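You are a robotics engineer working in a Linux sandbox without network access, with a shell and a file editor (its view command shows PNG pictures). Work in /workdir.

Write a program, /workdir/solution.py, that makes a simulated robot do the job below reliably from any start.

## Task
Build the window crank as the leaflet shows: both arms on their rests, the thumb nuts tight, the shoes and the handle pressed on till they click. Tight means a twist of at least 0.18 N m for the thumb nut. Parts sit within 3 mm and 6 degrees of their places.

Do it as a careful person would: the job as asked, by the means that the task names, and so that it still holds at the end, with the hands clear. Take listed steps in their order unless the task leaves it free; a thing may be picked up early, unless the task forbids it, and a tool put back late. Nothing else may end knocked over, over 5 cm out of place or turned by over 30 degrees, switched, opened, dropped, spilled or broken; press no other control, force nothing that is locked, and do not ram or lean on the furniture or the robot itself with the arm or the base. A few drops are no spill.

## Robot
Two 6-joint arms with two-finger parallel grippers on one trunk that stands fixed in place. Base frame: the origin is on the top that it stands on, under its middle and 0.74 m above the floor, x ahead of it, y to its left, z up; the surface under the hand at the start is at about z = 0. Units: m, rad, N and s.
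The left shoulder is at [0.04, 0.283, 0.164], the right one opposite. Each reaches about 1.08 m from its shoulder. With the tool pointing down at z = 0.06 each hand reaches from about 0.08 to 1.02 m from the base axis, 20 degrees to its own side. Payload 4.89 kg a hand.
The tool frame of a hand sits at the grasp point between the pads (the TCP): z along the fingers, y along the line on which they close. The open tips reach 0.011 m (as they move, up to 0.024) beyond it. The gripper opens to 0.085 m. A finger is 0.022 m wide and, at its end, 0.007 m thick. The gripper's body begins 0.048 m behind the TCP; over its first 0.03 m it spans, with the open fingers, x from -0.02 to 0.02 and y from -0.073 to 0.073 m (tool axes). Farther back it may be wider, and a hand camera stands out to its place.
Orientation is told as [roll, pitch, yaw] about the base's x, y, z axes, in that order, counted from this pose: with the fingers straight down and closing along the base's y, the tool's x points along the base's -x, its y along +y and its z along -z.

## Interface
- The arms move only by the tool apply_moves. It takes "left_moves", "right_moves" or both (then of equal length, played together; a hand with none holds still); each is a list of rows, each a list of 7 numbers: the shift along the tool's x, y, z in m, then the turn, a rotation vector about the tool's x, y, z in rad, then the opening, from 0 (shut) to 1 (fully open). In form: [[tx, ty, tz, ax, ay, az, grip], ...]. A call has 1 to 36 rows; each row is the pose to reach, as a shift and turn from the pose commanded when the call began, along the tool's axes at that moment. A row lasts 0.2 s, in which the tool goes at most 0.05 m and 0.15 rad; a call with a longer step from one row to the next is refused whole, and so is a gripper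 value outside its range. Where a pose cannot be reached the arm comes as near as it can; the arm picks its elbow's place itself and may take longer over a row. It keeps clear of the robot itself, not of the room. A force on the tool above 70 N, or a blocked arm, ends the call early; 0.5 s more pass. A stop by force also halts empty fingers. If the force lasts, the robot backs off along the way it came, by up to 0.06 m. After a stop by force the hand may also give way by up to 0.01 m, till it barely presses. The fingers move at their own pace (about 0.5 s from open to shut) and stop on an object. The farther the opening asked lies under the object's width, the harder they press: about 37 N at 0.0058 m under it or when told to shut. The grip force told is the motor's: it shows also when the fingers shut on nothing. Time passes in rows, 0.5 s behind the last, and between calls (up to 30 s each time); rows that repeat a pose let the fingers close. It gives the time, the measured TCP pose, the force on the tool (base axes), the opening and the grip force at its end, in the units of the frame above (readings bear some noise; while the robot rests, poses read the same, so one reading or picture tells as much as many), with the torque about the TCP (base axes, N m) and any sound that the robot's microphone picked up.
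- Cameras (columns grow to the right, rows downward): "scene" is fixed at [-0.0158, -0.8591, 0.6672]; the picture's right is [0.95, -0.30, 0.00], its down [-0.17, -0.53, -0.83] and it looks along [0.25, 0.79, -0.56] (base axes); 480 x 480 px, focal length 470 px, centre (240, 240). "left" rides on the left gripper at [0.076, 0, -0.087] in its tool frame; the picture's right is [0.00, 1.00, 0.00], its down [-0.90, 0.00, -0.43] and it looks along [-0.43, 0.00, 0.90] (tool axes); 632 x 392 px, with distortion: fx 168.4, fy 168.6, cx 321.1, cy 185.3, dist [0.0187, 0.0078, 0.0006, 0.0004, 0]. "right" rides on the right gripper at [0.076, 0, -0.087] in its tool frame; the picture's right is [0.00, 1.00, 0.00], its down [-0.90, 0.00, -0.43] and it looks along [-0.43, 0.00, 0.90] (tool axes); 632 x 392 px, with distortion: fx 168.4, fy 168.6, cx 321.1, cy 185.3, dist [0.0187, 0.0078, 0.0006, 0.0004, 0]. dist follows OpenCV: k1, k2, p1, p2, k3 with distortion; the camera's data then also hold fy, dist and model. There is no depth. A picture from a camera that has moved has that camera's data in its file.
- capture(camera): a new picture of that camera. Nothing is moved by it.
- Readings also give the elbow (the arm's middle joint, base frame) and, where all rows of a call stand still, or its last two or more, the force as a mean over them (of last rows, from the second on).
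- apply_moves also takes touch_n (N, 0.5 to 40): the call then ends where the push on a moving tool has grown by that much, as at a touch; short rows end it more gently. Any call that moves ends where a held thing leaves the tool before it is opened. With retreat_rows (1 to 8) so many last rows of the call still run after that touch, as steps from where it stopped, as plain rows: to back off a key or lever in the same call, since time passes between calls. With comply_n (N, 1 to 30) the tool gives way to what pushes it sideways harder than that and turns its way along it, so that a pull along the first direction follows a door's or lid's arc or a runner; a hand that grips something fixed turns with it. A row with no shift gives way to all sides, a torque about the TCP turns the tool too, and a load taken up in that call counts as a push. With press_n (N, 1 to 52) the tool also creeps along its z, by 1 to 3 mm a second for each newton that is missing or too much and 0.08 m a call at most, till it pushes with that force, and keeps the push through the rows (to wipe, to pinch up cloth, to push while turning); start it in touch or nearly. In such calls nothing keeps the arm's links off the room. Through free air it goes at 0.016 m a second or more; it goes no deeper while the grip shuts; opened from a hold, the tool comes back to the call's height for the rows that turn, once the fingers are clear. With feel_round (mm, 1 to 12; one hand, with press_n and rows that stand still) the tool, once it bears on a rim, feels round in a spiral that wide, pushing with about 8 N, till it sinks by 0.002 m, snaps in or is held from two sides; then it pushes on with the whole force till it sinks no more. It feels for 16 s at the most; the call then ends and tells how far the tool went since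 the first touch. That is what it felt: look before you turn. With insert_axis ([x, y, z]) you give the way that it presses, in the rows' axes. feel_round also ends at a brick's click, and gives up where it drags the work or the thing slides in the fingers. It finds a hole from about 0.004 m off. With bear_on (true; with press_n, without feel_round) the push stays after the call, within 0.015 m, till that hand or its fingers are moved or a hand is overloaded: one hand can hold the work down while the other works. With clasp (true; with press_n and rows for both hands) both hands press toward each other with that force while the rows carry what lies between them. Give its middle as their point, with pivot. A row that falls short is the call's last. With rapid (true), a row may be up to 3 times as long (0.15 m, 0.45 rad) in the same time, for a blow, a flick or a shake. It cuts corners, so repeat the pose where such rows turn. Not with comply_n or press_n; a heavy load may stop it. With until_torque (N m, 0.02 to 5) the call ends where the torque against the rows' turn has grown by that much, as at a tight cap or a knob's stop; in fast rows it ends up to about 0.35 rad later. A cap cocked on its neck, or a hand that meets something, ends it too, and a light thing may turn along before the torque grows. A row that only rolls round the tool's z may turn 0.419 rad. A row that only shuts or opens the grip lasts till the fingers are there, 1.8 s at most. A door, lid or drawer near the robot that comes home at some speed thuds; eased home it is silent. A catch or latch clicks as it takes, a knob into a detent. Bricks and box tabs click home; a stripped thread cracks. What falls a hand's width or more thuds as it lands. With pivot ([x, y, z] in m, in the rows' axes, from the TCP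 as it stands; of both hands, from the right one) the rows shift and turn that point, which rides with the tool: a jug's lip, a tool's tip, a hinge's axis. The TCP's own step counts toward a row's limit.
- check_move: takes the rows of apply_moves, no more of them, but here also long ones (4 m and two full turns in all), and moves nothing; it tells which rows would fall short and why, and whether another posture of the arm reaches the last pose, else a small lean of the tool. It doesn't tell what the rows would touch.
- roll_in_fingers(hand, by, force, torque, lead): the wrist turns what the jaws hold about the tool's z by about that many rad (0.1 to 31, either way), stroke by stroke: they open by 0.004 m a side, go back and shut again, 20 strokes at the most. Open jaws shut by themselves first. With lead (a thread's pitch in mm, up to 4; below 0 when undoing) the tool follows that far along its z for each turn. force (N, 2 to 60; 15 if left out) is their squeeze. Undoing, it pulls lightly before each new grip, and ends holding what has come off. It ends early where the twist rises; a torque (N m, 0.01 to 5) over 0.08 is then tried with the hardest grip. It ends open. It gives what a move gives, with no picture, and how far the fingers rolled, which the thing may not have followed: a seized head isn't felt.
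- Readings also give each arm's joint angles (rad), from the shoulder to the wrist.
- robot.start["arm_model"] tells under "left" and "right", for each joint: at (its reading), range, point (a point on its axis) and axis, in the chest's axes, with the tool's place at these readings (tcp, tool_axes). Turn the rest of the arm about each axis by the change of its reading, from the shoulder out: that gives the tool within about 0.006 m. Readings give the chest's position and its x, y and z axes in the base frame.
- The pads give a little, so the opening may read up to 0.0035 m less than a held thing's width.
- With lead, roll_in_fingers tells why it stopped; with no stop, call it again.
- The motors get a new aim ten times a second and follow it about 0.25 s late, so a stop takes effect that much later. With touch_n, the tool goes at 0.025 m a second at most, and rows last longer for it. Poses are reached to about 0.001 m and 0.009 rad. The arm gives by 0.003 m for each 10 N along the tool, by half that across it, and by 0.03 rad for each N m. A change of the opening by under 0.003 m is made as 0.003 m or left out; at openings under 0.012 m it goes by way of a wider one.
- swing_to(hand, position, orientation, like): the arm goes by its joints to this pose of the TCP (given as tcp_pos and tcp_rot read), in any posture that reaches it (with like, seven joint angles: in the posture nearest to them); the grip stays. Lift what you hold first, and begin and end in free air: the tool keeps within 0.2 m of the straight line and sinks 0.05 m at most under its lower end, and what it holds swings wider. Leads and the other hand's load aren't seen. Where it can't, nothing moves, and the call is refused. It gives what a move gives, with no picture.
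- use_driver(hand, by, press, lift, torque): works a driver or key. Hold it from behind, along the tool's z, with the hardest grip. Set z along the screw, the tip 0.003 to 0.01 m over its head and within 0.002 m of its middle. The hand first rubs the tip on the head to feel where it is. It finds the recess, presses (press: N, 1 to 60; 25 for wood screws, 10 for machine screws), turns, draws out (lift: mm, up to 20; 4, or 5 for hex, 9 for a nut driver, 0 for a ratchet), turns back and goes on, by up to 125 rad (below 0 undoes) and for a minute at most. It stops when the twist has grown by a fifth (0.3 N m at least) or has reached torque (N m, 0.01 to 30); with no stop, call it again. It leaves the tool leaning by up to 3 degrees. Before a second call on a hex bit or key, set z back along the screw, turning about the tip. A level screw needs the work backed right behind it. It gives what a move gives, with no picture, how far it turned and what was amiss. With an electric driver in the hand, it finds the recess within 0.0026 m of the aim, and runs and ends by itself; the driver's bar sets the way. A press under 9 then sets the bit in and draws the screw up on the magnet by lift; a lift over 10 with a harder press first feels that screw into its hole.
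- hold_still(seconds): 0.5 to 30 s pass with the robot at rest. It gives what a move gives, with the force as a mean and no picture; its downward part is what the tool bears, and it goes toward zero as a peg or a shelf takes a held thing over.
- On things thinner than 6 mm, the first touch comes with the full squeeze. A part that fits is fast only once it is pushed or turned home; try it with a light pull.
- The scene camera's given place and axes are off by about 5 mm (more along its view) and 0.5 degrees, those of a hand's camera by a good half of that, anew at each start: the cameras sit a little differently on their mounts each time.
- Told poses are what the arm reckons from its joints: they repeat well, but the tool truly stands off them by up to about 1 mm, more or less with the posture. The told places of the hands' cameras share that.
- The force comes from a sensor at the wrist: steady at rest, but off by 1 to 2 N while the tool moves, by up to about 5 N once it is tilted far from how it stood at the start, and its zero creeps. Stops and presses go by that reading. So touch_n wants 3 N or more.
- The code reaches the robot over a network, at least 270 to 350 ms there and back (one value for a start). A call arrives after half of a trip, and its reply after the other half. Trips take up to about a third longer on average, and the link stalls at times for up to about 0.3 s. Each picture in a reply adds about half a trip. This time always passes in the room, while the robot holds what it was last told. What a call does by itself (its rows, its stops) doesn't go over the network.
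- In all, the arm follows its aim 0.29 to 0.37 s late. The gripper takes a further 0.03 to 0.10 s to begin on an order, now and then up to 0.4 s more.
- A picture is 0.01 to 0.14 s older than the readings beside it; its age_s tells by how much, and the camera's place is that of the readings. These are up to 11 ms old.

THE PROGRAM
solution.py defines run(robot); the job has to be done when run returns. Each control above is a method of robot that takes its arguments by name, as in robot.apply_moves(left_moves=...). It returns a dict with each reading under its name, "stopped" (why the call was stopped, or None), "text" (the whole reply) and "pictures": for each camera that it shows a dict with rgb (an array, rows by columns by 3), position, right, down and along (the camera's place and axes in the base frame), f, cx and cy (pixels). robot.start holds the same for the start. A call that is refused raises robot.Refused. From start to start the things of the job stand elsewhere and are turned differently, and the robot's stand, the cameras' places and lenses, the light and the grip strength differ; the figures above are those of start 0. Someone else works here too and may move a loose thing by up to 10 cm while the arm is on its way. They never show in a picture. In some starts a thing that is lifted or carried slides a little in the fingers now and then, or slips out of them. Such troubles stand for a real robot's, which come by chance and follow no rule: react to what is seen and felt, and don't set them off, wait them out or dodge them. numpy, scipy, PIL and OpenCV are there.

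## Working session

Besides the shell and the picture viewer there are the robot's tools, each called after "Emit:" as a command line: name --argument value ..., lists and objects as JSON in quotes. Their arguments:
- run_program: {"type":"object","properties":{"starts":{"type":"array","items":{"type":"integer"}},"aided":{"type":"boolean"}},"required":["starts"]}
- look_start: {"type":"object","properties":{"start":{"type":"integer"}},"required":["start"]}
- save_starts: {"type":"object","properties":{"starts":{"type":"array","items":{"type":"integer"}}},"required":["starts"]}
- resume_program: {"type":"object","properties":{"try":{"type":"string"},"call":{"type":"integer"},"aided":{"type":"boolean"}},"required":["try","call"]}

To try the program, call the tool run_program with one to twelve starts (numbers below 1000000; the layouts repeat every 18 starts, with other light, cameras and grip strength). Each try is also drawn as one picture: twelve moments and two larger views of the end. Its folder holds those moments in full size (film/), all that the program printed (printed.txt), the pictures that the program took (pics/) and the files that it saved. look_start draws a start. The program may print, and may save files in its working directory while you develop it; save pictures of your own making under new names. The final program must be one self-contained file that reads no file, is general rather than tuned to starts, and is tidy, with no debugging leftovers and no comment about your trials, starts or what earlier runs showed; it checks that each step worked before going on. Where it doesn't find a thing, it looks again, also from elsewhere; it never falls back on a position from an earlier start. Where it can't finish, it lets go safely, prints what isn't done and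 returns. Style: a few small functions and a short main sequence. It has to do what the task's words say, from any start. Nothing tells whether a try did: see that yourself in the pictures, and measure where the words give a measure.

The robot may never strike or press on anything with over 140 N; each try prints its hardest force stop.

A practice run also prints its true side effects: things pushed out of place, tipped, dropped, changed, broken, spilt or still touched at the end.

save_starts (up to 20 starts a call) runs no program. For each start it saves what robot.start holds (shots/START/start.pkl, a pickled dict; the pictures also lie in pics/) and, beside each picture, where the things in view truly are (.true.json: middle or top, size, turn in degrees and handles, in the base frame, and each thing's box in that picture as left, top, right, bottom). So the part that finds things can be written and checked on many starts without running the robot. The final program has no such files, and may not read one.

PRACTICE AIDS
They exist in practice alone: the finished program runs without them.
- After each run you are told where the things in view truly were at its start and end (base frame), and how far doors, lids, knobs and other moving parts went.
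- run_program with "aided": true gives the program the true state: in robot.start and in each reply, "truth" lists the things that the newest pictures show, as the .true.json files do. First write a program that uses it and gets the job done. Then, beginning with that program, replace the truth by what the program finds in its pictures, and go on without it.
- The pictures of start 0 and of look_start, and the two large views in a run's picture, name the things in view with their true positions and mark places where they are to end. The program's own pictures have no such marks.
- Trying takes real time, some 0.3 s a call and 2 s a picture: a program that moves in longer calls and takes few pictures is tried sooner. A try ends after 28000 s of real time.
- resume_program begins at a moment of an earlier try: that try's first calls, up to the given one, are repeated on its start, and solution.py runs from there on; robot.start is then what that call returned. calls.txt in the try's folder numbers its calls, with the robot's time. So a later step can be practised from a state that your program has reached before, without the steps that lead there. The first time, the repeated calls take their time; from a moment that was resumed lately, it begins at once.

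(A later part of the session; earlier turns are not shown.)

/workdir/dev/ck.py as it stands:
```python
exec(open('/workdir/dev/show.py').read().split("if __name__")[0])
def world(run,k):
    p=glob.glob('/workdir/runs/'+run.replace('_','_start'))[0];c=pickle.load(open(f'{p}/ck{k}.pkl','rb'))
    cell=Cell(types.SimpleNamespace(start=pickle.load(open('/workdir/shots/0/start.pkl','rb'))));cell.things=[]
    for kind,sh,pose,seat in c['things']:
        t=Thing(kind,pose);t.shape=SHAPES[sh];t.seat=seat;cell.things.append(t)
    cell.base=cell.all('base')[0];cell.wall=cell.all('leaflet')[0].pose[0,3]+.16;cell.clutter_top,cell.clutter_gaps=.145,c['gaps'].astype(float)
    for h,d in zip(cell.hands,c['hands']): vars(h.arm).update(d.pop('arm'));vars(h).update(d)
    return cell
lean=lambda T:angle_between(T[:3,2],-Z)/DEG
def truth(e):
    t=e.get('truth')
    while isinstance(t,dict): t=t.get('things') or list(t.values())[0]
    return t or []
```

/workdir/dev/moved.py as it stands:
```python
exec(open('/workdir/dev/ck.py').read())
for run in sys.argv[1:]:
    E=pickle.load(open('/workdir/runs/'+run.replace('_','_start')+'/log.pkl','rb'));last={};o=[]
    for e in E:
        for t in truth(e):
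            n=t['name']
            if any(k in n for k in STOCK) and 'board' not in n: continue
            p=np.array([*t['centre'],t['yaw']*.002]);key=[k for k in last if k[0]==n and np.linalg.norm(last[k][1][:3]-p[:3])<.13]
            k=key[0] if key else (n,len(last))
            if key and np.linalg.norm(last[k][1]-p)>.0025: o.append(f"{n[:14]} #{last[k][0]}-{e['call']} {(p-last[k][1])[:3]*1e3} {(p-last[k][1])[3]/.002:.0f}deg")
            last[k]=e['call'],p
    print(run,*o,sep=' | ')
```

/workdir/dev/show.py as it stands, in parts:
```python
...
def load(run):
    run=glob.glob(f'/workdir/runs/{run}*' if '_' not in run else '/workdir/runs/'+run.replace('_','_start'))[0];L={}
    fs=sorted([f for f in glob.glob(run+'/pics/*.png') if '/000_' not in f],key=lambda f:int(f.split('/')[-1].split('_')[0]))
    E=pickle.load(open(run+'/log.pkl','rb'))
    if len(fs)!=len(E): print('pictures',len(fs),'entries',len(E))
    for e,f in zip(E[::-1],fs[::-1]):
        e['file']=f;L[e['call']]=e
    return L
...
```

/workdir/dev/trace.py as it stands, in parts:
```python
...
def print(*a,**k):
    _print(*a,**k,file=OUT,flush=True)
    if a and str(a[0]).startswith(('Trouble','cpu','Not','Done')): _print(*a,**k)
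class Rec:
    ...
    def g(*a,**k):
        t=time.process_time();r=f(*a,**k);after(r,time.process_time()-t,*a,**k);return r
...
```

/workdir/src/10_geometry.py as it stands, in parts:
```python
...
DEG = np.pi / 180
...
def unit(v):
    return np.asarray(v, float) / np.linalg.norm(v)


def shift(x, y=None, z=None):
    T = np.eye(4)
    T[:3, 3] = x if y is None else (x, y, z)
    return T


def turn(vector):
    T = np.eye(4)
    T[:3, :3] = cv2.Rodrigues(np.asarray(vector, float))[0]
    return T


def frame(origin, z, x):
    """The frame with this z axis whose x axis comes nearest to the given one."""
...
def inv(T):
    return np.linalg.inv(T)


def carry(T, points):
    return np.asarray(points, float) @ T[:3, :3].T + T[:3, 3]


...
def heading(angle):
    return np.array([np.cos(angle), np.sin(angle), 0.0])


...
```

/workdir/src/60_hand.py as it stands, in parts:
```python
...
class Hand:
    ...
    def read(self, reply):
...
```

```bash
cd /workdir; cat > tr <<'E'
#!/bin/bash
# tr RUN step [lines] : the trace from that step on, shortened
sed -n "/== step $2 /,\$p" /workdir/runs/${1/_/_start}/trace.txt | sed -E 's/head pan, tilt: \[[^]]*\]( \|)?//; s/the (left|right) tool went since the first touch/went/; s/stopped in row ([0-9]+) \((left|right) hand\):/r\1/; s/it sank and bears.*/SANK/; s/ +/ /g; s/-0\. /0 /g; s/; the commanded.*//; s/.touch_n.: /t/; s/.press_n.: /p/; s/.feel_round.: /f/' | grep -v "^ *#[0-9]* notice" | head -n ${3:-40} | cut -c1-${4:-170}
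E
chmod +x tr; ./tr 029_84 7 400 | grep -E "HOLD|apply|entered|Trouble|==|roll|sits|check" | head -40; echo; ./tr 029_89 11 70 | grep -vE "inspect|plan|refit shoe|picked" | head -44
```

```text
== step 7 at call 270
 #291 HOLD nut x-1 d[-0.5 1. -0.1] r[-0.1 2.9 0. ] ev-21>12 ERR[-3.4 0 3.9] t90/3 0s
 #297 apply r {t5} p[415. 60.1 141.3] f[0.2 0.6 0.8] o25.3 r8 touch
 #298 apply r {p8, f4} p[414.9 61.1 141.2] f[-2.3 -3. 9.6] o25.3 went: [-0.0004, 0.0007, -0.0001]
 entered 13.1
Trouble: the nut does not sit on its stud's end
 #300 HOLD nut x-1 d[ 0.3 -0.1 0.4] r[ 0. 0.3 0 ] ev-5>9 ERR[-3.7 0.3 4.9] t87/0 0s
 #327 HOLD nut x-1 d[ 0.2 -0.6 0.3] r[ 0. 3. -0.] ev-11>10 ERR[-4.1 0.4 4.6] t90/3 0s
 #333 apply r {t5} p[415.4 60. 140.5] f[0.3 0.3 0.1] o24.8 r10 touch
 #334 apply r {p8, f4} p[415.9 60.4 140.4] f[-4.1 0.2 9.2] o24.8 went: [0.0004, 0.0004, 0.0]
 entered 11.6
Trouble: the nut does not sit on its stud's end
 #336 HOLD nut x-1 d[-0.2 -0.1 0 ] r[0 -0.1 0. ] ev5>7 ERR[-4.7 -0.1 4.9] t87/1 0s
 #363 HOLD nut x-3 d[-0.4 -0.3 -0.5] r[ 0.1 0.8 0 ] ev-11>-6 ERR[-4.4 -0.8 3.9] t90/1 0s
 #369 apply r {t5} p[414.3 59.3 141.3] f[0.2 0.5 0.6] o26.9 r9 touch
 #370 apply r {p8, f4} p[414.2 59.8 140.2] f[-0.2 -3.2 9.2] o25.3 went: [-0.0002, 0.0007, -0.0011]
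 entered 11.7
Trouble: the nut does not sit on its stud's end
 #372 HOLD nut x-2 d[0.6 0.6 0.5] r[0 1.5 0. ] ev-19>13 ERR[-4.5 0.3 4.9] t91/1 0s
 #402 HOLD nut x-1 d[-1. 0.8 -0.4] r[-0.1 2.7 0. ] ev-30>-2 ERR[3.1 0.4 3.8] t90/3 0s
 #408 apply l {t5} p[414.3 62.2 141.4] f[-1.1 0.2 1.1] o25.3 r7 touch
 #409 apply l {p8, f4} p[414.4 63. 141.3] f[-2.6 -2.7 10.3] o25.3 went: [-0.0003, 0.0008, -0.0001]
 entered 13.2
Trouble: the nut does not sit on its stud's end
 #411 HOLD nut x-2 d[-0.4 0.1 0.3] r[-0.1 0.7 0. ] ev-9>-6 ERR[2.6 0.4 4.7] t92/1 0s
Trouble: there is no clear way for the right hand
 #496 HOLD nut x-0 d[ 0.4 -0.2 0.4] r[-0.1 0.1 0.2] ev-6>20 ERR[ 0.1 -0.4 0.1] t61/60 0s
 #547 HOLD nut x-1 d[-0.2 0.1 0.2] r[0 0.6 0 ] ev34>39 ERR[-0.3 0.3 1.2] t1/1 0s
 #553 apply r {t5} p[415.5 60.4 136.2] f[-0.2 0.4 0. ] o25.3 r13 touch
 entered 6.9
 #554 roll_ r {} p[415.7 61.2 132. ] f[0.8 0.2 0. ] o38.4 fingers rolled: 18.5 | strokes: 7
 #555 roll_ r {} p[415.9 61.4 130.6] f[0.8 0. 0. ] o38.4 fingers rolled: 15.708 | strokes: 6
 #556 roll_ r {} p[415.7 61.4 129.3] f[0.5 0.9 0.3] o38.4 fingers rolled: 3.56 | strokes: 4 | stopped: the twist at the wrist rose to the torque asked for
 sits nut [-0.6 0.1 -4.9] [0.4 0.2 0. ] 0.72
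 sits nut [-0.1 -0.1 -4. ] [ 0.4 -0.8 0 ] 0.67
== step 8 at call 563
 #581 HOLD nut x-1 d[-0.7 0.2 0.3] r[0.1 0.6 0. ] ev9>30 ERR[-0.1 0.6 0.9] t0/1 0s
 #587 apply r {t5} p[416.6 -2.6 136.5] f[0.9 0.5 0.5] o25.3 r12 touch
 entered 7.6
 #588 roll_ r {} p[416.8 -2.7 132.8] f[ 1.1 0.3 -0.5] o38.4 fingers rolled: 18.326 | strokes: 7

== step 11 at call 378
shoe on
 #401 refit base d[ 0.3 -1.1 0 ] r[ 0. 0 -0.3] s0.46 ERR[ 0.2 -0.3 -0.2] t0/0
 #401 HOLD shoe x-4 d[-0.3 0.3 0. ] r[0 0.5 0. ] ev10>22 ERR[-0.6 0.1 -0.7] t1/0 0s
 #401 refit arm held d[-0.2 0.4 0.1] r[0 0. 0.7] s0.37 ERR[ 1.2 0.8 -0.2] t0/0
 entered 2.2
 #410 refit base d[-0.2 -0.2 0. ] r[0 0 0.] s0.46 ERR[ 0. -0.5 -0.2] t0/0
 sits shoe [0 -2.4 3.4] [0.1 0.5 0. ] 0.55
 #414 refit base d[0 0 -0.2] r[0 0. 0.1] s0.69 ERR[0 -0.5 -0.4] t0/0
 sits shoe [0 0. 0.6] [-0.6 0.2 0. ] 0.55
== step 12 at call 414
shoe clicked
 #419 apply r {t5} p[403. 157.2 121.1] f[-0.5 -0.7 1.6] o0.0 r5 touch
 0.0:3:0.0 0.2:7:0.0 0.4:12:0.0 #423 apply r {} p[402.9 157.4 119.4] f[-1.9 -4. 19. ] o0.0 heard: snap
 1.7:19:0.0
== step 13 at call 425
shoe on
 #444 refit base d[0.1 2. 0.1] r[0 0. 0.1] s0.72 ERR[ 0.1 1.5 -0.2] t0/0
 #444 HOLD shoe x-0 d[-0.6 0.4 -0.1] r[-0.1 -1. 0. ] ev-10>4 ERR[-0.2 -0.1 -0.9] t0/1 0s
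 #444 refit arm held d[ 0.3 0 -0.1] r[ 0. 0. -1.] s0.27 ERR[-2.2 -1.3 -0.5] t0/0
 #450 apply r {t5} p[ 268.9 -127.3 120.4] f[-0.6 -1. 0.5] o18.0 r9 touch
 #451 apply r {p8, f4} p[ 268.3 -126.4 113.1] f[ 0.1 -0.1 2.5] o18.0 went: [0.0, 0.0007, -0.0069] | r2 SANK
 entered 3.6
 #454 refit base d[-0.1 0 0 ] r[0. 0. 0.] s0.75 ERR[ 0. 1.5 -0.3] t0/0
 sits shoe [ 1.2 -0.7 5.1] [-0.1 -0.5 0 ] 0.65
 #458 refit base d[-0.4 -0.8 -0.2] r[ 0. 0 0.] s0.73 ERR[-0.4 0.6 -0.5] t0/0
 sits shoe [-1.8 0.5 1.3] [-0.9 0 0. ] 0.51
== step 14 at call 458
shoe clicked
 #463 apply r {t5} p[ 267.6 -128.4 121.7] f[-0.6 -0.3 2.3] o0.0 r5 touch
 0.1:4:0.0 0.4:9:0.0 0.5:14:0.0 0.9:27:0.0 1.1:41:0.0
Trouble: the shoe did not click
 #480 apply r {t5} p[ 267.5 -128.1 121.8] f[-0.6 -0.6 1.6] o0.0 r5 touch
 0.1:3:0.0 0.3:8:0.0 0.5:13:0.0 0.8:27:0.0 1.1:40:0.0
Trouble: the shoe did not click
 #497 apply r {t5} p[ 267.5 -127.1 121.6] f[-0.4 -0.6 1.8] o0.0 r5 touch
 -0.4:3:0.0 0.3:8:0.0 0.6:14:0.0 1.1:26:0.0 1.3:39:0.0
Trouble: the shoe did not click
 #514 apply r {t5} p[ 267.5 -128.1 121.7] f[-1.1 -0.3 1.6] o0.0 r5 touch
 0.1:3:0.0 0.2:9:0.0 0.4:13:0.0 1.2:26:0.0 1.4:39:0.0
Trouble: the shoe did not click
 #531 apply r {t5} p[ 267.6 -127.7 121.8] f[-1.2 -0.1 2.2] o0.0 r5 touch
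 0.0:4:0.0 0.3:8:0.0 0.5:14:0.0 1.1:24:0.0 1.4:40:0.0
Trouble: the shoe did not click
```

```bash
cd /workdir; ./tr 029_89 14 70 | tail -n +15 | head -14; ./tr 029_84 7 12; ./py dev/moved.py 029_89 029_87 029_84 029_82 029_85| cut -c1-600; cat > /tmp/t.py <<'E'
exec(open('/workdir/dev/ck.py').read())
L=load('029_89')
for c,e in sorted(L.items()):
    if 440<c<570: print(c,[(t['name'][-4:],(np.array(t['centre'])*1e3).astype(int).tolist(),t['yaw'],t['tilt']) for t in truth(e) if ('shoe' in t['name'] or 'arm' in t['name']) and t['centre'][1]<0])
E
./py /tmp/t.py; ./py dev/show.py 029_89 444:160:all:t 454:160:all:t 458:120:all:t 444:160:n:t 454:160:n:t 458:120:n:t
```

```text
 #531 apply r {t5} p[ 267.6 -127.7 121.8] f[-1.2 -0.1 2.2] o0.0 r5 touch
 0.0:4:0.0 0.3:8:0.0 0.5:14:0.0 1.1:24:0.0 1.4:40:0.0
Trouble: the shoe did not click
 #548 apply r {t5} p[ 267.5 -128. 121.8] f[-0.5 0.1 1.5] o0.0 r5 touch
 0.1:3:0.0 0.4:8:0.0 0.5:13:0.0 0.9:27:0.0 1.2:40:0.0
Trouble: the shoe did not click
 #565 apply r {t5} p[ 267.1 -128.4 121.3] f[-0.7 0.3 2.1] o0.0 r5 touch
 0.1:4:0.0 0.3:9:0.0 0.7:14:0.0 #569 apply r {} p[ 267.5 -128.3 119.5] f[-3.8 -1. 22.5] o0.0 heard: snap
 1.8:22:0.0
== step 15 at call 571
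handle
 #579 inspect handle True [ 225.4 -254.5 18.1] tilt0 2s ERR[ 0.3 1.1 -0.9] t90/0
 plan handle 0s left cost0.1 lean0/0 goal[288.4 37. 79.4] tilt0
 #583 refit handle d[-0.1 -0.9 0. ] r[0 0. -0.5] s0.65 ERR[0 0.4 -0.9] t90/0
== step 7 at call 270
thumb nut on
 #277 inspect nut True [ 441.4 -170.8 11.6] tilt0 3s ERR[ 0.4 4.2 -4.5] t90/0
 plan nut 0s right cost0.3 lean0/0 goal[416.5 62.3 110.7] tilt0
 #283 refit nut d[-0.9 -1.1 0.1] r[ 0. 0 -0.] s0.31 ERR[-0.4 3.1 -4.4] t90/0
 #287 refit nut held d[-0.4 -0.7 0. ] r[0 0.1 0. ] s0.16 ERR[-3.4 -1.2 4.4] t90/0
 #288 picked o25.3
 #291 refit base d[ 0.5 -0.1 0.4] r[0 0 0.1] s0.45 ERR[ 0.6 0.5 -0.4] t0/0
 #291 HOLD nut x-1 d[-0.5 1. -0.1] r[-0.1 2.9 0. ] ev-21>12 ERR[-3.4 0 3.9] t90/3 0s
 #297 apply r {t5} p[415. 60.1 141.3] f[0.2 0.6 0.8] o25.3 r8 touch
 #298 apply r {p8, f4} p[414.9 61.1 141.2] f[-2.3 -3. 9.6] o25.3 went: [-0.0004, 0.0007, -0.0001]
 entered 13.1
029_89 | crank operator #591-606 [ 5. -3.  0.] 1deg
029_87 | worm parts boa #79-83 [2. 2. 0.] 2deg
029_84
029_82
029_85
444 [(' arm', [299, -66, 85], -115.0, 0), ('shoe', [269, -130, 112], 143.0, 0)]
454 [(' arm', [298, -65, 85], -116.0, 0), ('shoe', [268, -127, 91], 143.0, 3)]
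458 [(' arm', [298, -65, 85], -116.0, 0), ('shoe', [268, -127, 91], 143.0, 3)]
475 [(' arm', [298, -65, 85], -116.0, 0), ('shoe', [268, -127, 91], 144.0, 3)]
492 [(' arm', [298, -65, 85], -116.0, 0), ('shoe', [268, -127, 91], 144.0, 3)]
509 [(' arm', [298, -65, 85], -116.0, 0), ('shoe', [268, -127, 91], 144.0, 3)]
526 [(' arm', [298, -65, 85], -116.0, 0), ('shoe', [268, -127, 91], 145.0, 3)]
543 [(' arm', [298, -65, 85], -115.0, 0), ('shoe', [269, -127, 91], 145.0, 4)]
560 [(' arm', [298, -65, 85], -115.0, 0), ('shoe', [269, -127, 90], 150.0, 0)]
```

View /tmp/a.png

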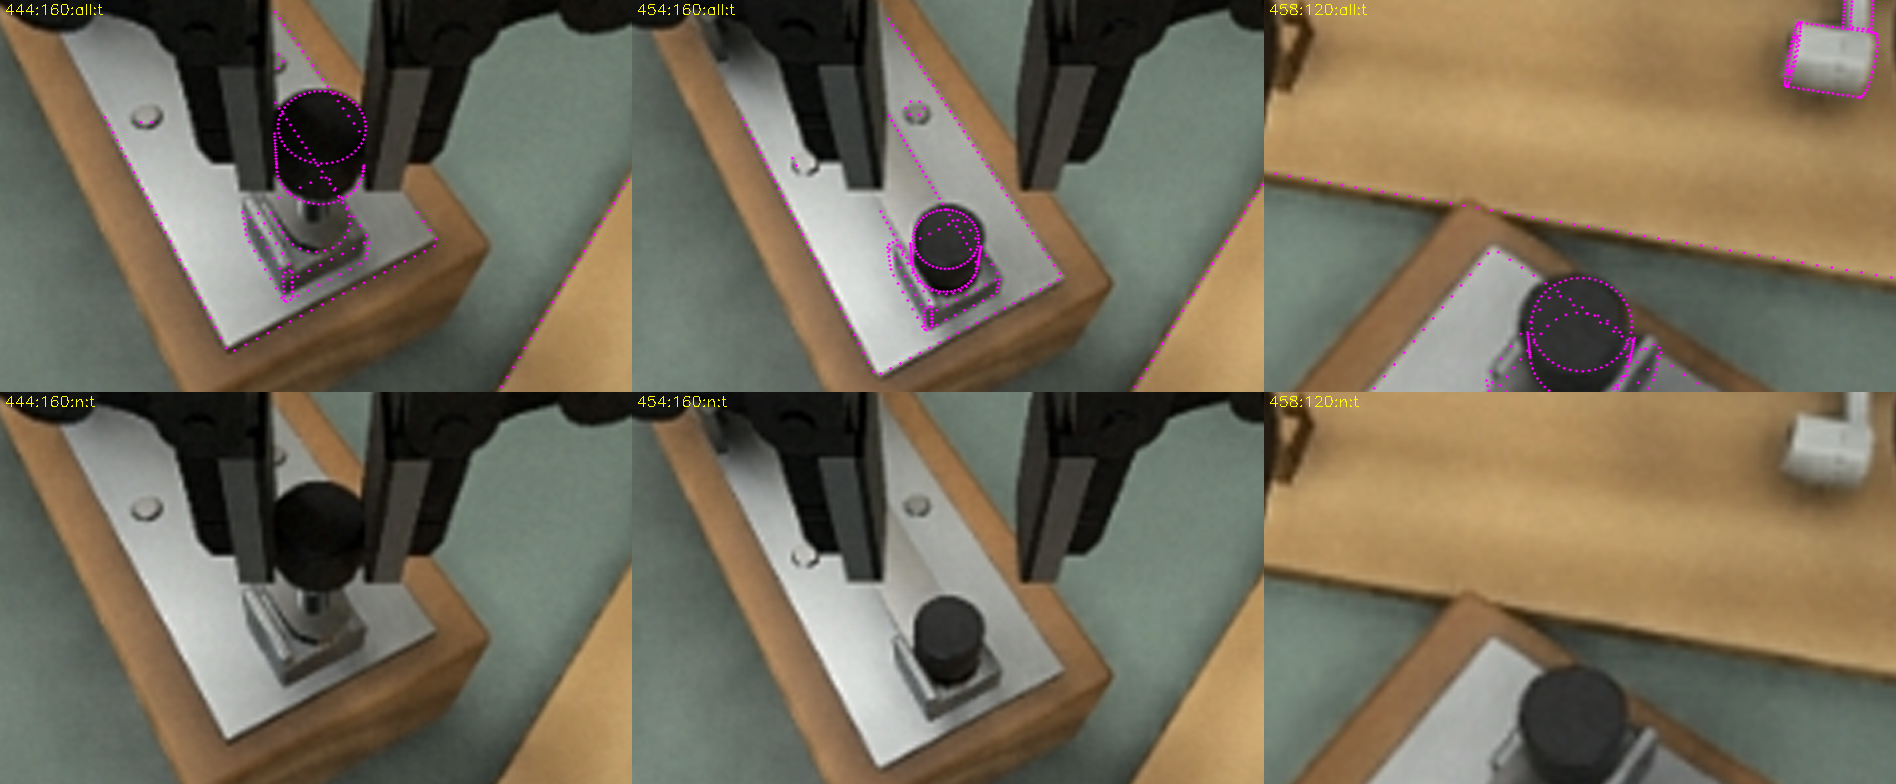

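```bash
cd /workdir; cat > /tmp/t.py <<'E'
exec(open('/workdir/dev/ck.py').read())
D=collections.defaultdict(list)
for p in sorted(glob.glob('/workdir/runs/02[359]_start*')):
    E=pickle.load(open(p+'/log.pkl','rb'));tr=truth(E[-1]);g=lambda k:[t for t in tr if k in t['name'] and t['centre'][2]>.045]
    if len(g('shoe'))<2 or len(g('nut'))<2 or len(g('arm'))<2: continue
    n=np.array([t['centre'] for t in g('nut')]);b=g('base')[0];c=n.mean(0)*[1,1,0];x=unit((n[0]-n[1])*[1,1,0]);x*=np.sign(x@heading(b['yaw']*DEG));B=frame(c,Z,x)
    o=[]
    for k in('shoe','arm','handle','worm'):
        for t in sorted(g(k),key=lambda t:carry(inv(B),t['centre'])[0]):
            q=carry(inv(B),t['centre'])*1e3;o.append(f"{k[0]}{q}");D[k].append(np.r_[abs(q[0]),q[1:]])
    D['nut'].append([np.linalg.norm(n[0]-n[1])*500,0,n[:,2].mean()*1e3])
    print(p[-10:],*o)
for k,v in D.items(): print(k,np.mean(v,0),np.std(v,0))
print([(t['name'],t['size']) for t in tr])
E
./py /tmp/t.py; cat shots/0/pics/000_scene.true.json | tr -d ' \n' | cut -c1-1500
```

```text
23_start54 s[-155.9   -0.8   89. ] s[157.6   5.   89. ] a[-87.7  -0.4  85. ] a[88.6  2.5 85. ] h[  48.6 -138.1   74. ] w[ -0.3 -15.6  80. ]
23_start55 s[-157.5    1.    89. ] s[155.5  -0.   89. ] a[-88.5   1.1  85. ] a[87.5 -0.1 85. ] h[  1.7 -74.5  53. ] w[ -0.3 -14.5  80. ]
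23_start57 s[-157.9    1.4   89. ] s[156.8   0.3  89. ] a[-89.6   0.9  85. ] a[88.6  0.8 85. ] h[  2.1 -74.3  53. ] w[ -0.8 -14.   80. ]
23_start59 s[-156.8   -1.    89. ] s[156.8   1.   89. ] a[-87.9  -0.5  85. ] a[88.9  0.7 85. ] w[  1.  -14.7  80. ]
25_start60 s[-156.5    1.    89. ] s[157.5   2.   89. ] a[-88.5   0.1  85. ] a[89.5  0.9 85. ] h[  0.7 -74.5  53. ] w[ -0.3 -14.5  80. ]
25_start63 s[-157.8   -1.4   89. ] s[157.    0.8  89. ] a[-89.1  -0.8  85. ] a[88.4  0.2 85. ] h[  0.4 -75.7  53. ] w[ -0.3 -15.6  80. ]
25_start69 s[-155.8    0.7   89. ] s[156.8   3.2  89. ] a[-87.    0.3  85. ] a[88.4  1.4 85. ] w[  0.2 -13.9  80. ]
29_start79 s[-156.3    3.1   89. ] s[155.5   0.   89. ] a[-87.2   1.5  85. ] a[87.2 -0.5 85. ] h[ -0.  -74.7  53. ] w[  0.8 -14.6  80. ]
29_start82 s[-156.6    2.    89. ] s[155.5   1.   89. ] a[-88.5   1.1  85. ] a[87.5  0.9 85. ] h[  0.7 -74.5  53. ] w[ -0.3 -14.5  80. ]
29_start83 s[-156.5    2.9   89. ] s[156.7   1.   89. ] a[-88.5   1.7  85. ] a[87.6  0.3 85. ] h[  2.  -74.7  53. ] w[ -0.2 -14.5  80. ]
29_start84 s[-157.5    1.    89. ] s[156.6   2.   89. ] a[-88.5  -0.1  85. ] a[87.5  1.1 85. ] h[  0.3 -74.5  53. ] w[  0.3 -14.5  80. ]
29_start86 s[-156.8    1.    89. ] s[156.2   1.1  89. ] a[-88.1   0.   85. ] a[87.3  1.1 85. ] h[  0.2 -74.   53. ] w[ -0.3 -14.1  80. ]
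29_start87 s[-157.4    1.    89. ] s[157.    5.3  90. ] a[-88.3   0.4  85. ] a[89.   2.5 85. ] w[ -0.2 -14.4  80. ]
29_start88 s[-156.7    0.    89. ] s[156.7  -0.   89. ] a[-88.6   0.3  85. ] a[87.6 -0.3 85. ] h[ -3.  -73.7  54. ] w[  0.2 -14.5  80. ]
29_start89 s[-157.1   -1.3   89. ] s[156.2   0.9  89. ] a[-88.2  -0.7  85. ] a[88.2  0.7 85. ] h[  1.4 -74.1  53. ] w[ -0.5 -14.5  80. ]
shoe [156.7   1.1  89. ] [0.6 1.6 0.2]
arm [88.2  0.6 85. ] [0.7 0.8 0. ]
handle [  5.1 -79.8  54.8] [13.1 17.6  5.8]
worm [  0.4 -14.6  80. ] [0.3 0.4 0. ]
nut [ 31.5   0.  109. ] [0.2 0.  0. ]
[('crank operator base', [0.36, 0.09, 0.113]), ('bushing', [0.021, 0.021, 0.012]), ('gear arm', [0.157, 0.043, 0.014]), ('bushing', [0.021, 0.021, 0.012]), ('gear arm', [0.157, 0.043, 0.014]), ('worm shaft', [0.016, 0.016, 0.102]), ('gear cover', [0.112, 0.058, 0.018]), ('slide shoe', [0.018, 0.018, 0.014]), ('thumb nut', [0.025, 0.025, 0.017]), ('slide shoe', [0.018, 0.018, 0.014]), ('thumb nut', [0.025, 0.025, 0.017]), ('crank handle', [0.019, 0.072, 0.046]), ('leaflet', [0.42, 0.193, 0.265]), ('worm parts board', [0.18, 0.29, 0.026]), ('gear parts board', [0.18, 0.29, 0.021])]
{"time_s":0.0,"things":[{"name":"crankoperatorbase","centre":[0.333,-0.049,0.056],"size":[0.36,0.09,0.113],"yaw":-90.0,"tilt":0,"foot_top_z":[0.0,0.113],"box":[242,201,336,318]},{"name":"bushing","centre":[0.281,0.162,0.011],"size":[0.021,0.021,0.012],"yaw":177.0,"tilt":90,"foot_top_z":[0.0,0.021],"box":[231,215,240,224]},{"name":"geararm","centre":[0.308,0.315,0.028],"size":[0.157,0.043,0.014],"yaw":177.0,"tilt":0,"foot_top_z":[0.021,0.035],"box":[203,181,256,193]},{"name":"bushing","centre":[0.318,0.367,0.011],"size":[0.021,0.021,0.012],"yaw":-97.0,"tilt":36,"foot_top_z":[0.0,0.023],"box":[224,181,232,186]},{"name":"geararm","centre":[0.303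,0.225,0.028],"size":[0.157,0.043,0.014],"yaw":177.0,"tilt":0,"foot_top_z":[0.021,0.035],"box":[209,196,265,208]},{"name":"wormshaft","centre":[0.355,-0.285,0.025],"size":[0.016,0.016,0.102],"yaw":-90.0,"tilt":90,"foot_top_z":[0.017,0.033],"box":[312,315,362,331]},{"name":"gearcover","centre":[0.365,-0.437,0.015],"size":[0.112,0.058,0.018],"yaw":161.0,"tilt":17,"foot_top_z":[-0.007,0.036],"box":[349,365,420,407]},{"name":"thumbnut","centre":[0.265,-0.441,0.009],"size":[0.025,0.025,0.017],"yaw":176.0,"tilt":0,"foot_top_z":[0.0,0.017],"box":[321,395,338,413]},{"name":"thumbnut","centre":[0.442,-0.339,0.009],"size":[0.025,0.025,0.017],"yaw":-85.0,"tilt":0,"foot_top_z":[0.0,0.017],"box":[383,331,398,345]},{"name":"crankhandle","centre":[0.169,-0.335,0.019],"size":[0.019,0.072,0.046],"yaw":-21.0,"tilt":90,"foot_top_z":[0.009,0.028],"box":[246,
```

```bash
cd /workdir; cat > /tmp/t.py <<'E'
exec(open('/workdir/dev/ck.py').read())
for r in ('029_87','029_79','029_83','025_69','023_54','029_82','029_89'):
    p='/workdir/runs/'+r.replace('_','_start');E=pickle.load(open(p+'/log.pkl','rb'));steps=[(int(a),int(b)) for a,b in re.findall(r'== step (\d+) at call (\d+)',open(p+'/trace.txt').read())]
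    for side in(-1,1):
        o=[];last=None
        for e in E:
            tr=truth(e);b=[t for t in tr if 'base' in t['name']]
            if not b: continue
            B=shift(b[0]['centre'])@turn(b[0]['yaw']*DEG*Z)
            for t in tr:
                q=carry(inv(B),t['centre'])*1e3
                if 'gear arm'==t['name'] and q[0]*side>50 and abs(q[1])<12 and abs(t['centre'][2]-.085)<.002:
                    a=((t['yaw']-b[0]['yaw']+90)%180-90)*side
                    if a!=last: o.append(f"s{max(k for k,c in steps if c<e['call'])}#{e['call']}:{a:.0f}({q[1]:.1f})");last=a
        print(r,side,*o)
E
./py /tmp/t.py; ./tr 029_87 4 300 | grep -E "arm|Trouble|== " | head -30
```

```text
029_87 -1 s4#221:-0(1.0) s11#497:1(1.3)
029_87 1 s5#260:0(0.9) s7#383:1(-0.0) s8#440:0(0.9) s13#565:2(1.9)
029_79 -1 s4#189:1(1.6) s11#471:2(2.6)
029_79 1 s5#254:0(0.2) s13#565:-1(-0.6)
029_83 -1 s4#214:-0(0.6) s8#381:1(1.6) s11#436:2(2.7)
029_83 1 s5#256:0(1.4) s7#348:1(1.4) s8#381:0(1.4)
025_69 -1 s4#143:-0(1.0)
025_69 1 s5#177:0(1.2) s7#232:1(1.2)
023_54 -1 s3#172:-0(0.0)
023_54 1 s4#205:0(0.0) s9#437:-1(0.0) s9#501:1(1.0) s10#517:2(2.2) s10#561:1(2.2) s10#603:2(2.1) s10#622:1(2.1)
029_82 -1 s4#235:1(0.5) s7#376:-0(0.5) s8#436:1(1.5)
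029_82 1 s5#276:0(0.6) s7#376:1(1.6) s13#534:0(0.5)
029_89 -1 s4#204:-0(0.6) s8#354:1(0.6) s11#410:-0(-0.3)
029_89 1 s5#236:0(0.3) s13#454:-1(-1.1) s14#543:0(-1.1)
== step 4 at call 193
arm
 #199 inspect arm True [379.3 179.4 20.2] tilt0 2s ERR[ 0.8 -0.8 -0.8] t0/0
 plan arm 0s right cost-0.0 lean0/0 goal[312.9 -38.2 77.8] tilt0
 #203 refit arm d[-0.6 0.2 -0.1] r[ 0. 0 0.] s0.79 ERR[ 0.2 -0.6 -0.9] t0/0
 #207 refit arm held d[ 0.1 0.1 0 ] r[0 0.1 0. ] s0.66 ERR[0.3 0.7 0.9] t0/0
 #211 HOLD arm x52 d[ 0.9 0.4 -1.4] r[-0.1 0.4 -0.1] ev26>49 ERR[1.7 1.2 0.1] t1/0 1s
 sits arm [-0.2 0.5 -0.9] [0.1 0.1 0.2] 0.78
== step 5 at call 221
arm
 #228 inspect arm False [379.5 272. 21. ] tilt0 1s ERR[1. 2. 0.] t0/0
 #237 inspect arm True [379.3 269.7 20.4] tilt0 2s ERR[ 0.8 -0.5 -0.6] t0/0
 plan arm 0s right cost-0.0 lean0/0 goal[329.8 -98.8 77.8] tilt0
 #241 refit arm d[-0.6 -0.3 -0.2] r[ 0. -0.1 0.1] s0.85 ERR[ 0.3 -0.8 -0.8] t0/0
 #245 refit arm held d[0 0. -0.] r[0 0.1 0. ] s0.69 ERR[0.2 0.8 0.9] t0/0
 #250 HOLD arm x52 d[ 0.9 -0.2 0 ] r[0. 1.9 0. ] ev21>31 ERR[ 1.4 -0.5 1.4] t0/2 1s
 sits arm [ 0.1 0.4 -2.5] [ 0.2 -0.2 -0.3] 0.55
== step 6 at call 260
Trouble: the base is no longer where it was
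== step 7 at call 320
Trouble: the base is no longer where it was
== step 8 at call 383
== step 9 at call 440
== step 10 at call 452
== step 11 at call 464
 #487 refit arm held d[-0.2 0.8 0.2] r[0 0. 0.5] s0.53 ERR[ 1.5 -0.4 0. ] t0/0
== step 12 at call 497
== step 13 at call 507
 #555 refit arm held d[0. 0.5 0.1] r[ 0. 0 -0.2] s0.60 ERR[-1.1 3.7 0.2] t0/0
Trouble: the base is no longer where it was
```

```bash
cd /workdir && ls && wc -l src/*.py dev/*.py && cat mk tr py
```

```text
__pycache__
dev
mk
old
pics
py
runs
shots
solution.py
src
start0
tab.py
tr
    81 src/10_geometry.py
   114 src/20_shape.py
   104 src/30_parts.py
   175 src/40_view.py
   103 src/45_find.py
    89 src/50_arm.py
   160 src/60_hand.py
   199 src/70_cell.py
   198 src/75_scout.py
   221 src/80_handling.py
   290 src/90_job.py
    46 dev/ba.py
    25 dev/calall.py
    14 dev/ck.py
    35 dev/col.py
    50 dev/collect.py
    34 dev/core.py
    90 dev/core0.py
     6 dev/ed.py
    26 dev/ex.py
    24 dev/fake.py
    35 dev/mbase.py
    33 dev/mkworld.py
    12 dev/moved.py
    66 dev/mparts.py
    49 dev/probe.py
    23 dev/probe_h.py
    11 dev/sheet.py
    30 dev/show.py
     9 dev/t1.py
    19 dev/th.py
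    20 dev/thold.py
    22 dev/tmeasure.py
    17 dev/top.py
    35 dev/tplan.py
   114 dev/trace.py
    37 dev/v.py
    27 dev/why.py
    21 dev/x1.py
  2664 total
#!/bin/bash
# mk [resume-checkpoint] [stop] [experiment-file]
cd /workdir; cat src/*.py dev/trace.py > solution.py; echo "RESUME=${1:+'$1'}${1:-None}" | sed "s/'\(.*\)'.*/'\1'/" >> solution.py; echo "STOP=${2:-99}" >> solution.py; [ -n "$3" ] && cat $3 >> solution.py; python3 -m py_compile solution.py; tail -n 2 solution.py | cut -c1-100
#!/bin/bash
# tr RUN step [lines] : the trace from that step on, shortened
sed -n "/== step $2 /,\$p" /workdir/runs/${1/_/_start}/trace.txt | sed -E 's/head pan, tilt: \[[^]]*\]( \|)?//; s/the (left|right) tool went since the first touch/went/; s/stopped in row ([0-9]+) \((left|right) hand\):/r\1/; s/it sank and bears.*/SANK/; s/ +/ /g; s/-0\. /0 /g; s/; the commanded.*//; s/.touch_n.: /t/; s/.press_n.: /p/; s/.feel_round.: /f/' | grep -v "^ *#[0-9]* notice" | head -n ${3:-40} | cut -c1-${4:-170}
#!/bin/bash
ulimit -v 3000000; export OPENBLAS_NUM_THREADS=1 OMP_NUM_THREADS=1; exec timeout ${T:-500} python3 -u "$@"
```

```bash
cd /workdir && cat src/10_geometry.py src/20_shape.py src/30_parts.py
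```

```text
import collections
import contextlib
import functools
import itertools
import re

import cv2
import numpy as np
from scipy.spatial.transform import Rotation

MM = 0.001
DEG = np.pi / 180
X, Y, Z = np.eye(3)


# ---------------------------------------------------------------- frames (4 x 4 matrices)

def unit(v):
    return np.asarray(v, float) / np.linalg.norm(v)


def shift(x, y=None, z=None):
    T = np.eye(4)
    T[:3, 3] = x if y is None else (x, y, z)
    return T


def turn(vector):
    T = np.eye(4)
    T[:3, :3] = cv2.Rodrigues(np.asarray(vector, float))[0]
    return T


def frame(origin, z, x):
    """The frame with this z axis whose x axis comes nearest to the given one."""
    z = unit(z)
    y = unit(np.cross(z, x))
    T = shift(origin)
    T[:3, :3] = np.array([np.cross(y, z), y, z]).T
    return T


def inv(T):
    return np.linalg.inv(T)


def carry(T, points):
    return np.asarray(points, float) @ T[:3, :3].T + T[:3, 3]


def rotvec(T):
    return Rotation.from_matrix(T[:3, :3]).as_rotvec()


def heading(angle):
    return np.array([np.cos(angle), np.sin(angle), 0.0])


def angle_between(a, b):
    return np.arccos(np.clip(unit(a) @ unit(b), -1, 1))


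def square_to(v):
    return unit(np.cross(v, np.eye(3)[np.argmin(np.abs(v))]))


def distance(A, B):
    return np.linalg.norm(A[:3, 3] - B[:3, 3])


def nudged(T, step):
    """T shifted by step[:3] and turned about its origin by step[3:], both in the outer frame."""
    out = turn(step[3:]) @ T
    out[:3, 3] = T[:3, 3] + step[:3]
    return out


def difference(T, start):
    return np.r_[T[:3, 3] - start[:3, 3], rotvec(T @ inv(start))]


# ---------------------------------------------------------------- shapes

Solid = collections.namedtuple("Solid", "place half round material")


class Shape:
    """A thing as boxes and rods, with points along the edges that a picture shows. Given in mm."""

    def __init__(self, material=None, spacing=1.5):
        self.material, self.spacing = material, spacing
        self.solids, self.rods = [], []
        self.points, self.tangents = np.zeros((2, 0, 3))

    def made_of(self, material):
        self.material = material
        return self

    def _along(self, length):
        n = max(2, round(length / self.spacing))
        return (np.arange(n)[:, None] + 0.5) / n

    def _add(self, points, tangents):
        self.points = np.r_[self.points, points * MM]
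        self.tangents = np.r_[self.tangents, np.broadcast_to(tangents, points.shape)]
        return self

    def line(self, *corners):
        corners = np.array(corners, float)
        for a, b in zip(corners, corners[1:]):
            self._add(a + self._along(np.linalg.norm(b - a)) * (b - a), unit(b - a))
        return self

    def outline(self, x, y, z):
        return self.line((x, y, z), (x, -y, z), (-x, -y, z), (-x, y, z), (x, y, z))

    def ring(self, centre, axis, radius, start=0, sweep=360):
        u = square_to(axis) if sweep == 360 else X
        v = np.cross(axis, u)
        a = (start + sweep * self._along(sweep * DEG * radius)) * DEG
        return self._add(centre + radius * (np.cos(a) * u + np.sin(a) * v), np.cos(a) * v - np.sin(a) * u)

    def box(self, xs, ys, zs, edges=False, place=np.eye(4)):
        low, high = np.sort(np.array([xs, ys, zs], float)).T
        self.solids.append(Solid(place @ shift((low + high) / 2 * MM), (high - low) / 2 * MM, False, self.material))
        for a, b in itertools.combinations(itertools.product(xs, ys, zs), 2):
            if edges and np.count_nonzero(np.subtract(a, b)) == 1:
                self.line(a, b)
        return self

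    def rod(self, a, b, radius, rims=(True, True), sides=True):
        a, b = np.array(a, float), np.array(b, float)
        axis, length = unit(b - a), np.linalg.norm(b - a)
        self.solids.append(Solid(frame((a + b) / 2 * MM, axis, square_to(axis)),
                                 np.array([radius, radius, length / 2]) * MM, True, self.material))
        if sides:
            self.rods.append(((a + self._along(length) * (b - a)) * MM, axis, radius * MM))
        for end in itertools.compress((a, b), rims):
            self.ring(end, axis, radius)
        return self

    def stacked(self):
        places, halves, rounds, _ = map(np.array, zip(*self.solids))
        return inv(places), halves[:, None], rounds[:, None]

    def skin(self):
        """Points on the corners and rims of all solids."""
        corners = np.array(list(itertools.product((-1, 0, 1), (-1, 0, 1), (-1, 1))))
        rims = corners / np.maximum(np.linalg.norm(corners[:, :2], axis=1, keepdims=True) * [1, 1, 0], 1)
        return np.concatenate([carry(s.place, (rims if s.round else corners) * s.half) for s in self.solids])

    def size(self):
        return np.linalg.norm(self.skin, axis=1).max()

    def local(self, T, points):
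        """The points in the frame of each solid."""
        back = self.stacked[0] @ inv(T)
        return points @ back[:, :3, :3].transpose(0, 2, 1) + back[:, None, :3, 3]

    def edges(self, T, eye):
        """Points and tangents of all edges at pose T, with the rods' outlines as seen from eye."""
        eye = carry(inv(T), eye)
        points, tangents = [self.points], [self.tangents]
        for spine, axis, radius in self.rods:
            out = eye - spine[0] - (eye - spine[0]) @ axis * axis
            c = min(radius / np.linalg.norm(out), 1.0)
            sideways = np.sqrt(1 - c * c) * np.cross(axis, unit(out))
            points += [spine + radius * (c * unit(out) + side * sideways) for side in (-1, 1)]
            tangents += [np.broadcast_to(axis, spine.shape)] * 2
        return carry(T, np.concatenate(points)), np.concatenate(tangents) @ T[:3, :3].T

    def hides(self, T, points, eye, margin=-0.15 * MM):
        """For each solid at pose T, which of the points it hides from eye."""
        _, halves, rounds = self.stacked
        halves = halves + margin
        start = self.local(T, points)
        way = self.local(T, eye[None]) - start + 1e-12
        a, b = (-halves - start) / way, (halves - start) / way
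        enter, leave = np.maximum(np.minimum(a, b).max(2), 0), np.minimum(np.maximum(a, b).min(2), 1)
        start, way = start[..., :2], way[..., :2]
        nearest = np.clip(-(start * way).sum(2) / (way * way).sum(2), enter, leave)
        off_axis = np.linalg.norm(start + nearest[..., None] * way, axis=2)
        return (enter < leave) & (~rounds | (off_axis < halves[..., 0]))

    def clearance(self, T, points):
        """The distance of each point from the shape at pose T."""
        _, halves, rounds = self.stacked
        x, y, z = np.abs(self.local(T, points)).transpose(2, 0, 1)
        offsets = np.stack([np.where(rounds, np.hypot(x, y), x), np.where(rounds, 0, y), z], -1)
        return np.linalg.norm(np.maximum(offsets - halves, 0), axis=2).min(0)


# ---------------------------------------------------------------- the things of the job

def base_shape():
    """x runs along the base, and the crank side is at -y."""
    s = Shape("wood", 3).box((-180, 180), (-45, 45), (0, 62))
    s.made_of("grey").box((-172.4, 172.4), (-30.6, 30.6), (62, 65)).outline(172.4, 30.6, 65)
    for k, j in itertools.product((-1, 1), repeat=2):
        s.box((k * 5.75, k * 49.9), (j * 25.9, j * 30.1), (65, 90.1), edges=True).ring((k * 100, j * 20, 67.7), Z, 3)
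    for k in (-1, 1):
        s.box((-5.75, 5.75), (k * 25.9, k * 30.1), (65, 75), edges=True)
        s.rod((k * 31.5, 0, 65), (k * 31.5, 0, 111.7), 3.85, (True, False)).ring((k * 31.5, 0, 112.7), Z, 2.9)
        s.box((k * 146.5, k * 167.4), (-10.3, 11), (65, 77.3), edges=True)
        s.box((k * 146.5, k * 167.4), (-12.6, -10.3), (65, 83.2), edges=True)
    return s


def arm_shape():
    s = Shape("grey", 2).rod((0, 0, 0), (0, 0, 4), 22, (False, False), False).ring((0, 0, 4), Z, 4.1)
    s.ring((0, 0, 4), Z, 22.2, 35, 45).ring((0, 0, 4), Z, 22.2, -80, 45).ring((126.9, 0, 4), Z, 8.2, -90, 180)
    for k in (-1, 1):
        s.line((20, k * 11.8, 4), (35.3, k * 8.2, 4), (126.9, k * 8.2, 4))
    s.box((20, 133), (-8, 8), (0, 4))
    return s.rod((126.5, 0, 4), (126.5, 0, 14), 3.5, (False, False), False)


def worm_shape():
    s = Shape("brass").rod((0, -24.7, 0), (0, 24.7, 0), 7.8).made_of("grey")
    return s.rod((0, 24.7, 0), (0, 35.6, 0), 5, (False, True)).rod((0, -24.7, 0), (0, -66, 0), 4.6, (False, True))


def handle_shape():
    """The socket's mouth is at the origin and faces +y; the arm runs along x."""
    s = Shape("grey").rod((0, 0, 0), (0, -22, 0), 9.35).ring((0, 0, 0), Y, 5.5)
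    s.box((9.35, 57.5), (-21.3, -15.2), (-4.6, 4.6), edges=True)
    return s.rod((53, -25, 0), (53, -43, 0), 9.45, (False, False)).rod((53, -43, 0), (53, -46.2, 0), 6.8, (False, True), False)


def cover_shape():
    s = Shape("grey", 2).box((-56.1, 56.1), (-29.1, 29.1), (10, 18), edges=True)
    for k in (-1, 1):
        s.rod((k * 31.5, 0, 0), (k * 31.5, 0, 10), 9, (False, False), False).ring((k * 31.5, 0, 18), Z, 4.5)
    return s


def board_shape(*blocks):
    s = Shape("wood", 4).box((-90, 90), (-145, 145), (0, 9)).outline(90, 145, 9)
    for xs, y, top in blocks:
        s.box(xs, (y - 4, y + 4), (9, top))
    return s


def leaflet_shape():
    """Its foot lies along x, and it leans back towards +y."""
    s = Shape("grey", 6).box((-210, 210), (0, 172), (0, 297), place=turn(-27 * DEG * X))
    return s.line((-210, 67, 132), (-210, 0, 0), (210, 0, 0), (210, 67, 132))


def bored(shape, radius, *heights):
    for z in heights:
        shape.ring((0, 0, z), Z, radius)
    return shape


SHAPES = {
    "base": base_shape(),
    "leaflet": leaflet_shape(),
    "foot": Shape().rod((0, 0, 0), (0, 0, 30), 76),
    "board": board_shape(),
    "gear board": board_shape(*[((-79, 79), y, 21) for y in (-15, 83, 121)]),
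    "worm board": board_shape(*[((-62, -38), y, 26) for y in (61, 119)]),
    "worm": worm_shape(),
    "arm": arm_shape(),
    "cover": cover_shape(),
    "handle": handle_shape(),
    "bushing": bored(Shape("white", 1).rod((0, 0, -6), (0, 0, 6), 10.75), 4.55, -6, 6),
    "shoe": bored(Shape("black", 1).rod((0, 0, -7), (0, 0, 5.5), 8.8, (True, False)).rod((0, 0, 5.5), (0, 0, 6.5), 8.1, (False, True), False),
                  4.6, -7),
    "nut": bored(Shape("brass", 1).rod((0, 0, -5.2), (0, 0, 5.2), 12.8).rod((0, 0, -11.4), (0, 0, -5.2), 6.6, (True, False)),
                 4.15, -11.4, 5.5),
}
STOCK = {"cover": 1, "arm": 2, "worm": 1, "handle": 1, "nut": 2, "bushing": 2, "shoe": 2}
ROUND = ("bushing", "shoe", "nut")


class Thing:
    """Something on the bench. A part that has been built in has a seat: its pose in the base's frame."""

    def __init__(self, kind, pose):
        self.kind, self.pose, self.seat = kind, pose, None
        self.shape = SHAPES[kind]
        self.width = 0.0  # between the pads, while it is held
        self.clicked = False

    @property
    def middle(self):
        return carry(self.pose, middle_of(self.kind))


@functools.cache
def middle_of(kind):
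    skin = SHAPES[kind].skin
    return np.zeros(3) if kind in ROUND else (skin.min(0) + skin.max(0)) / 2
```

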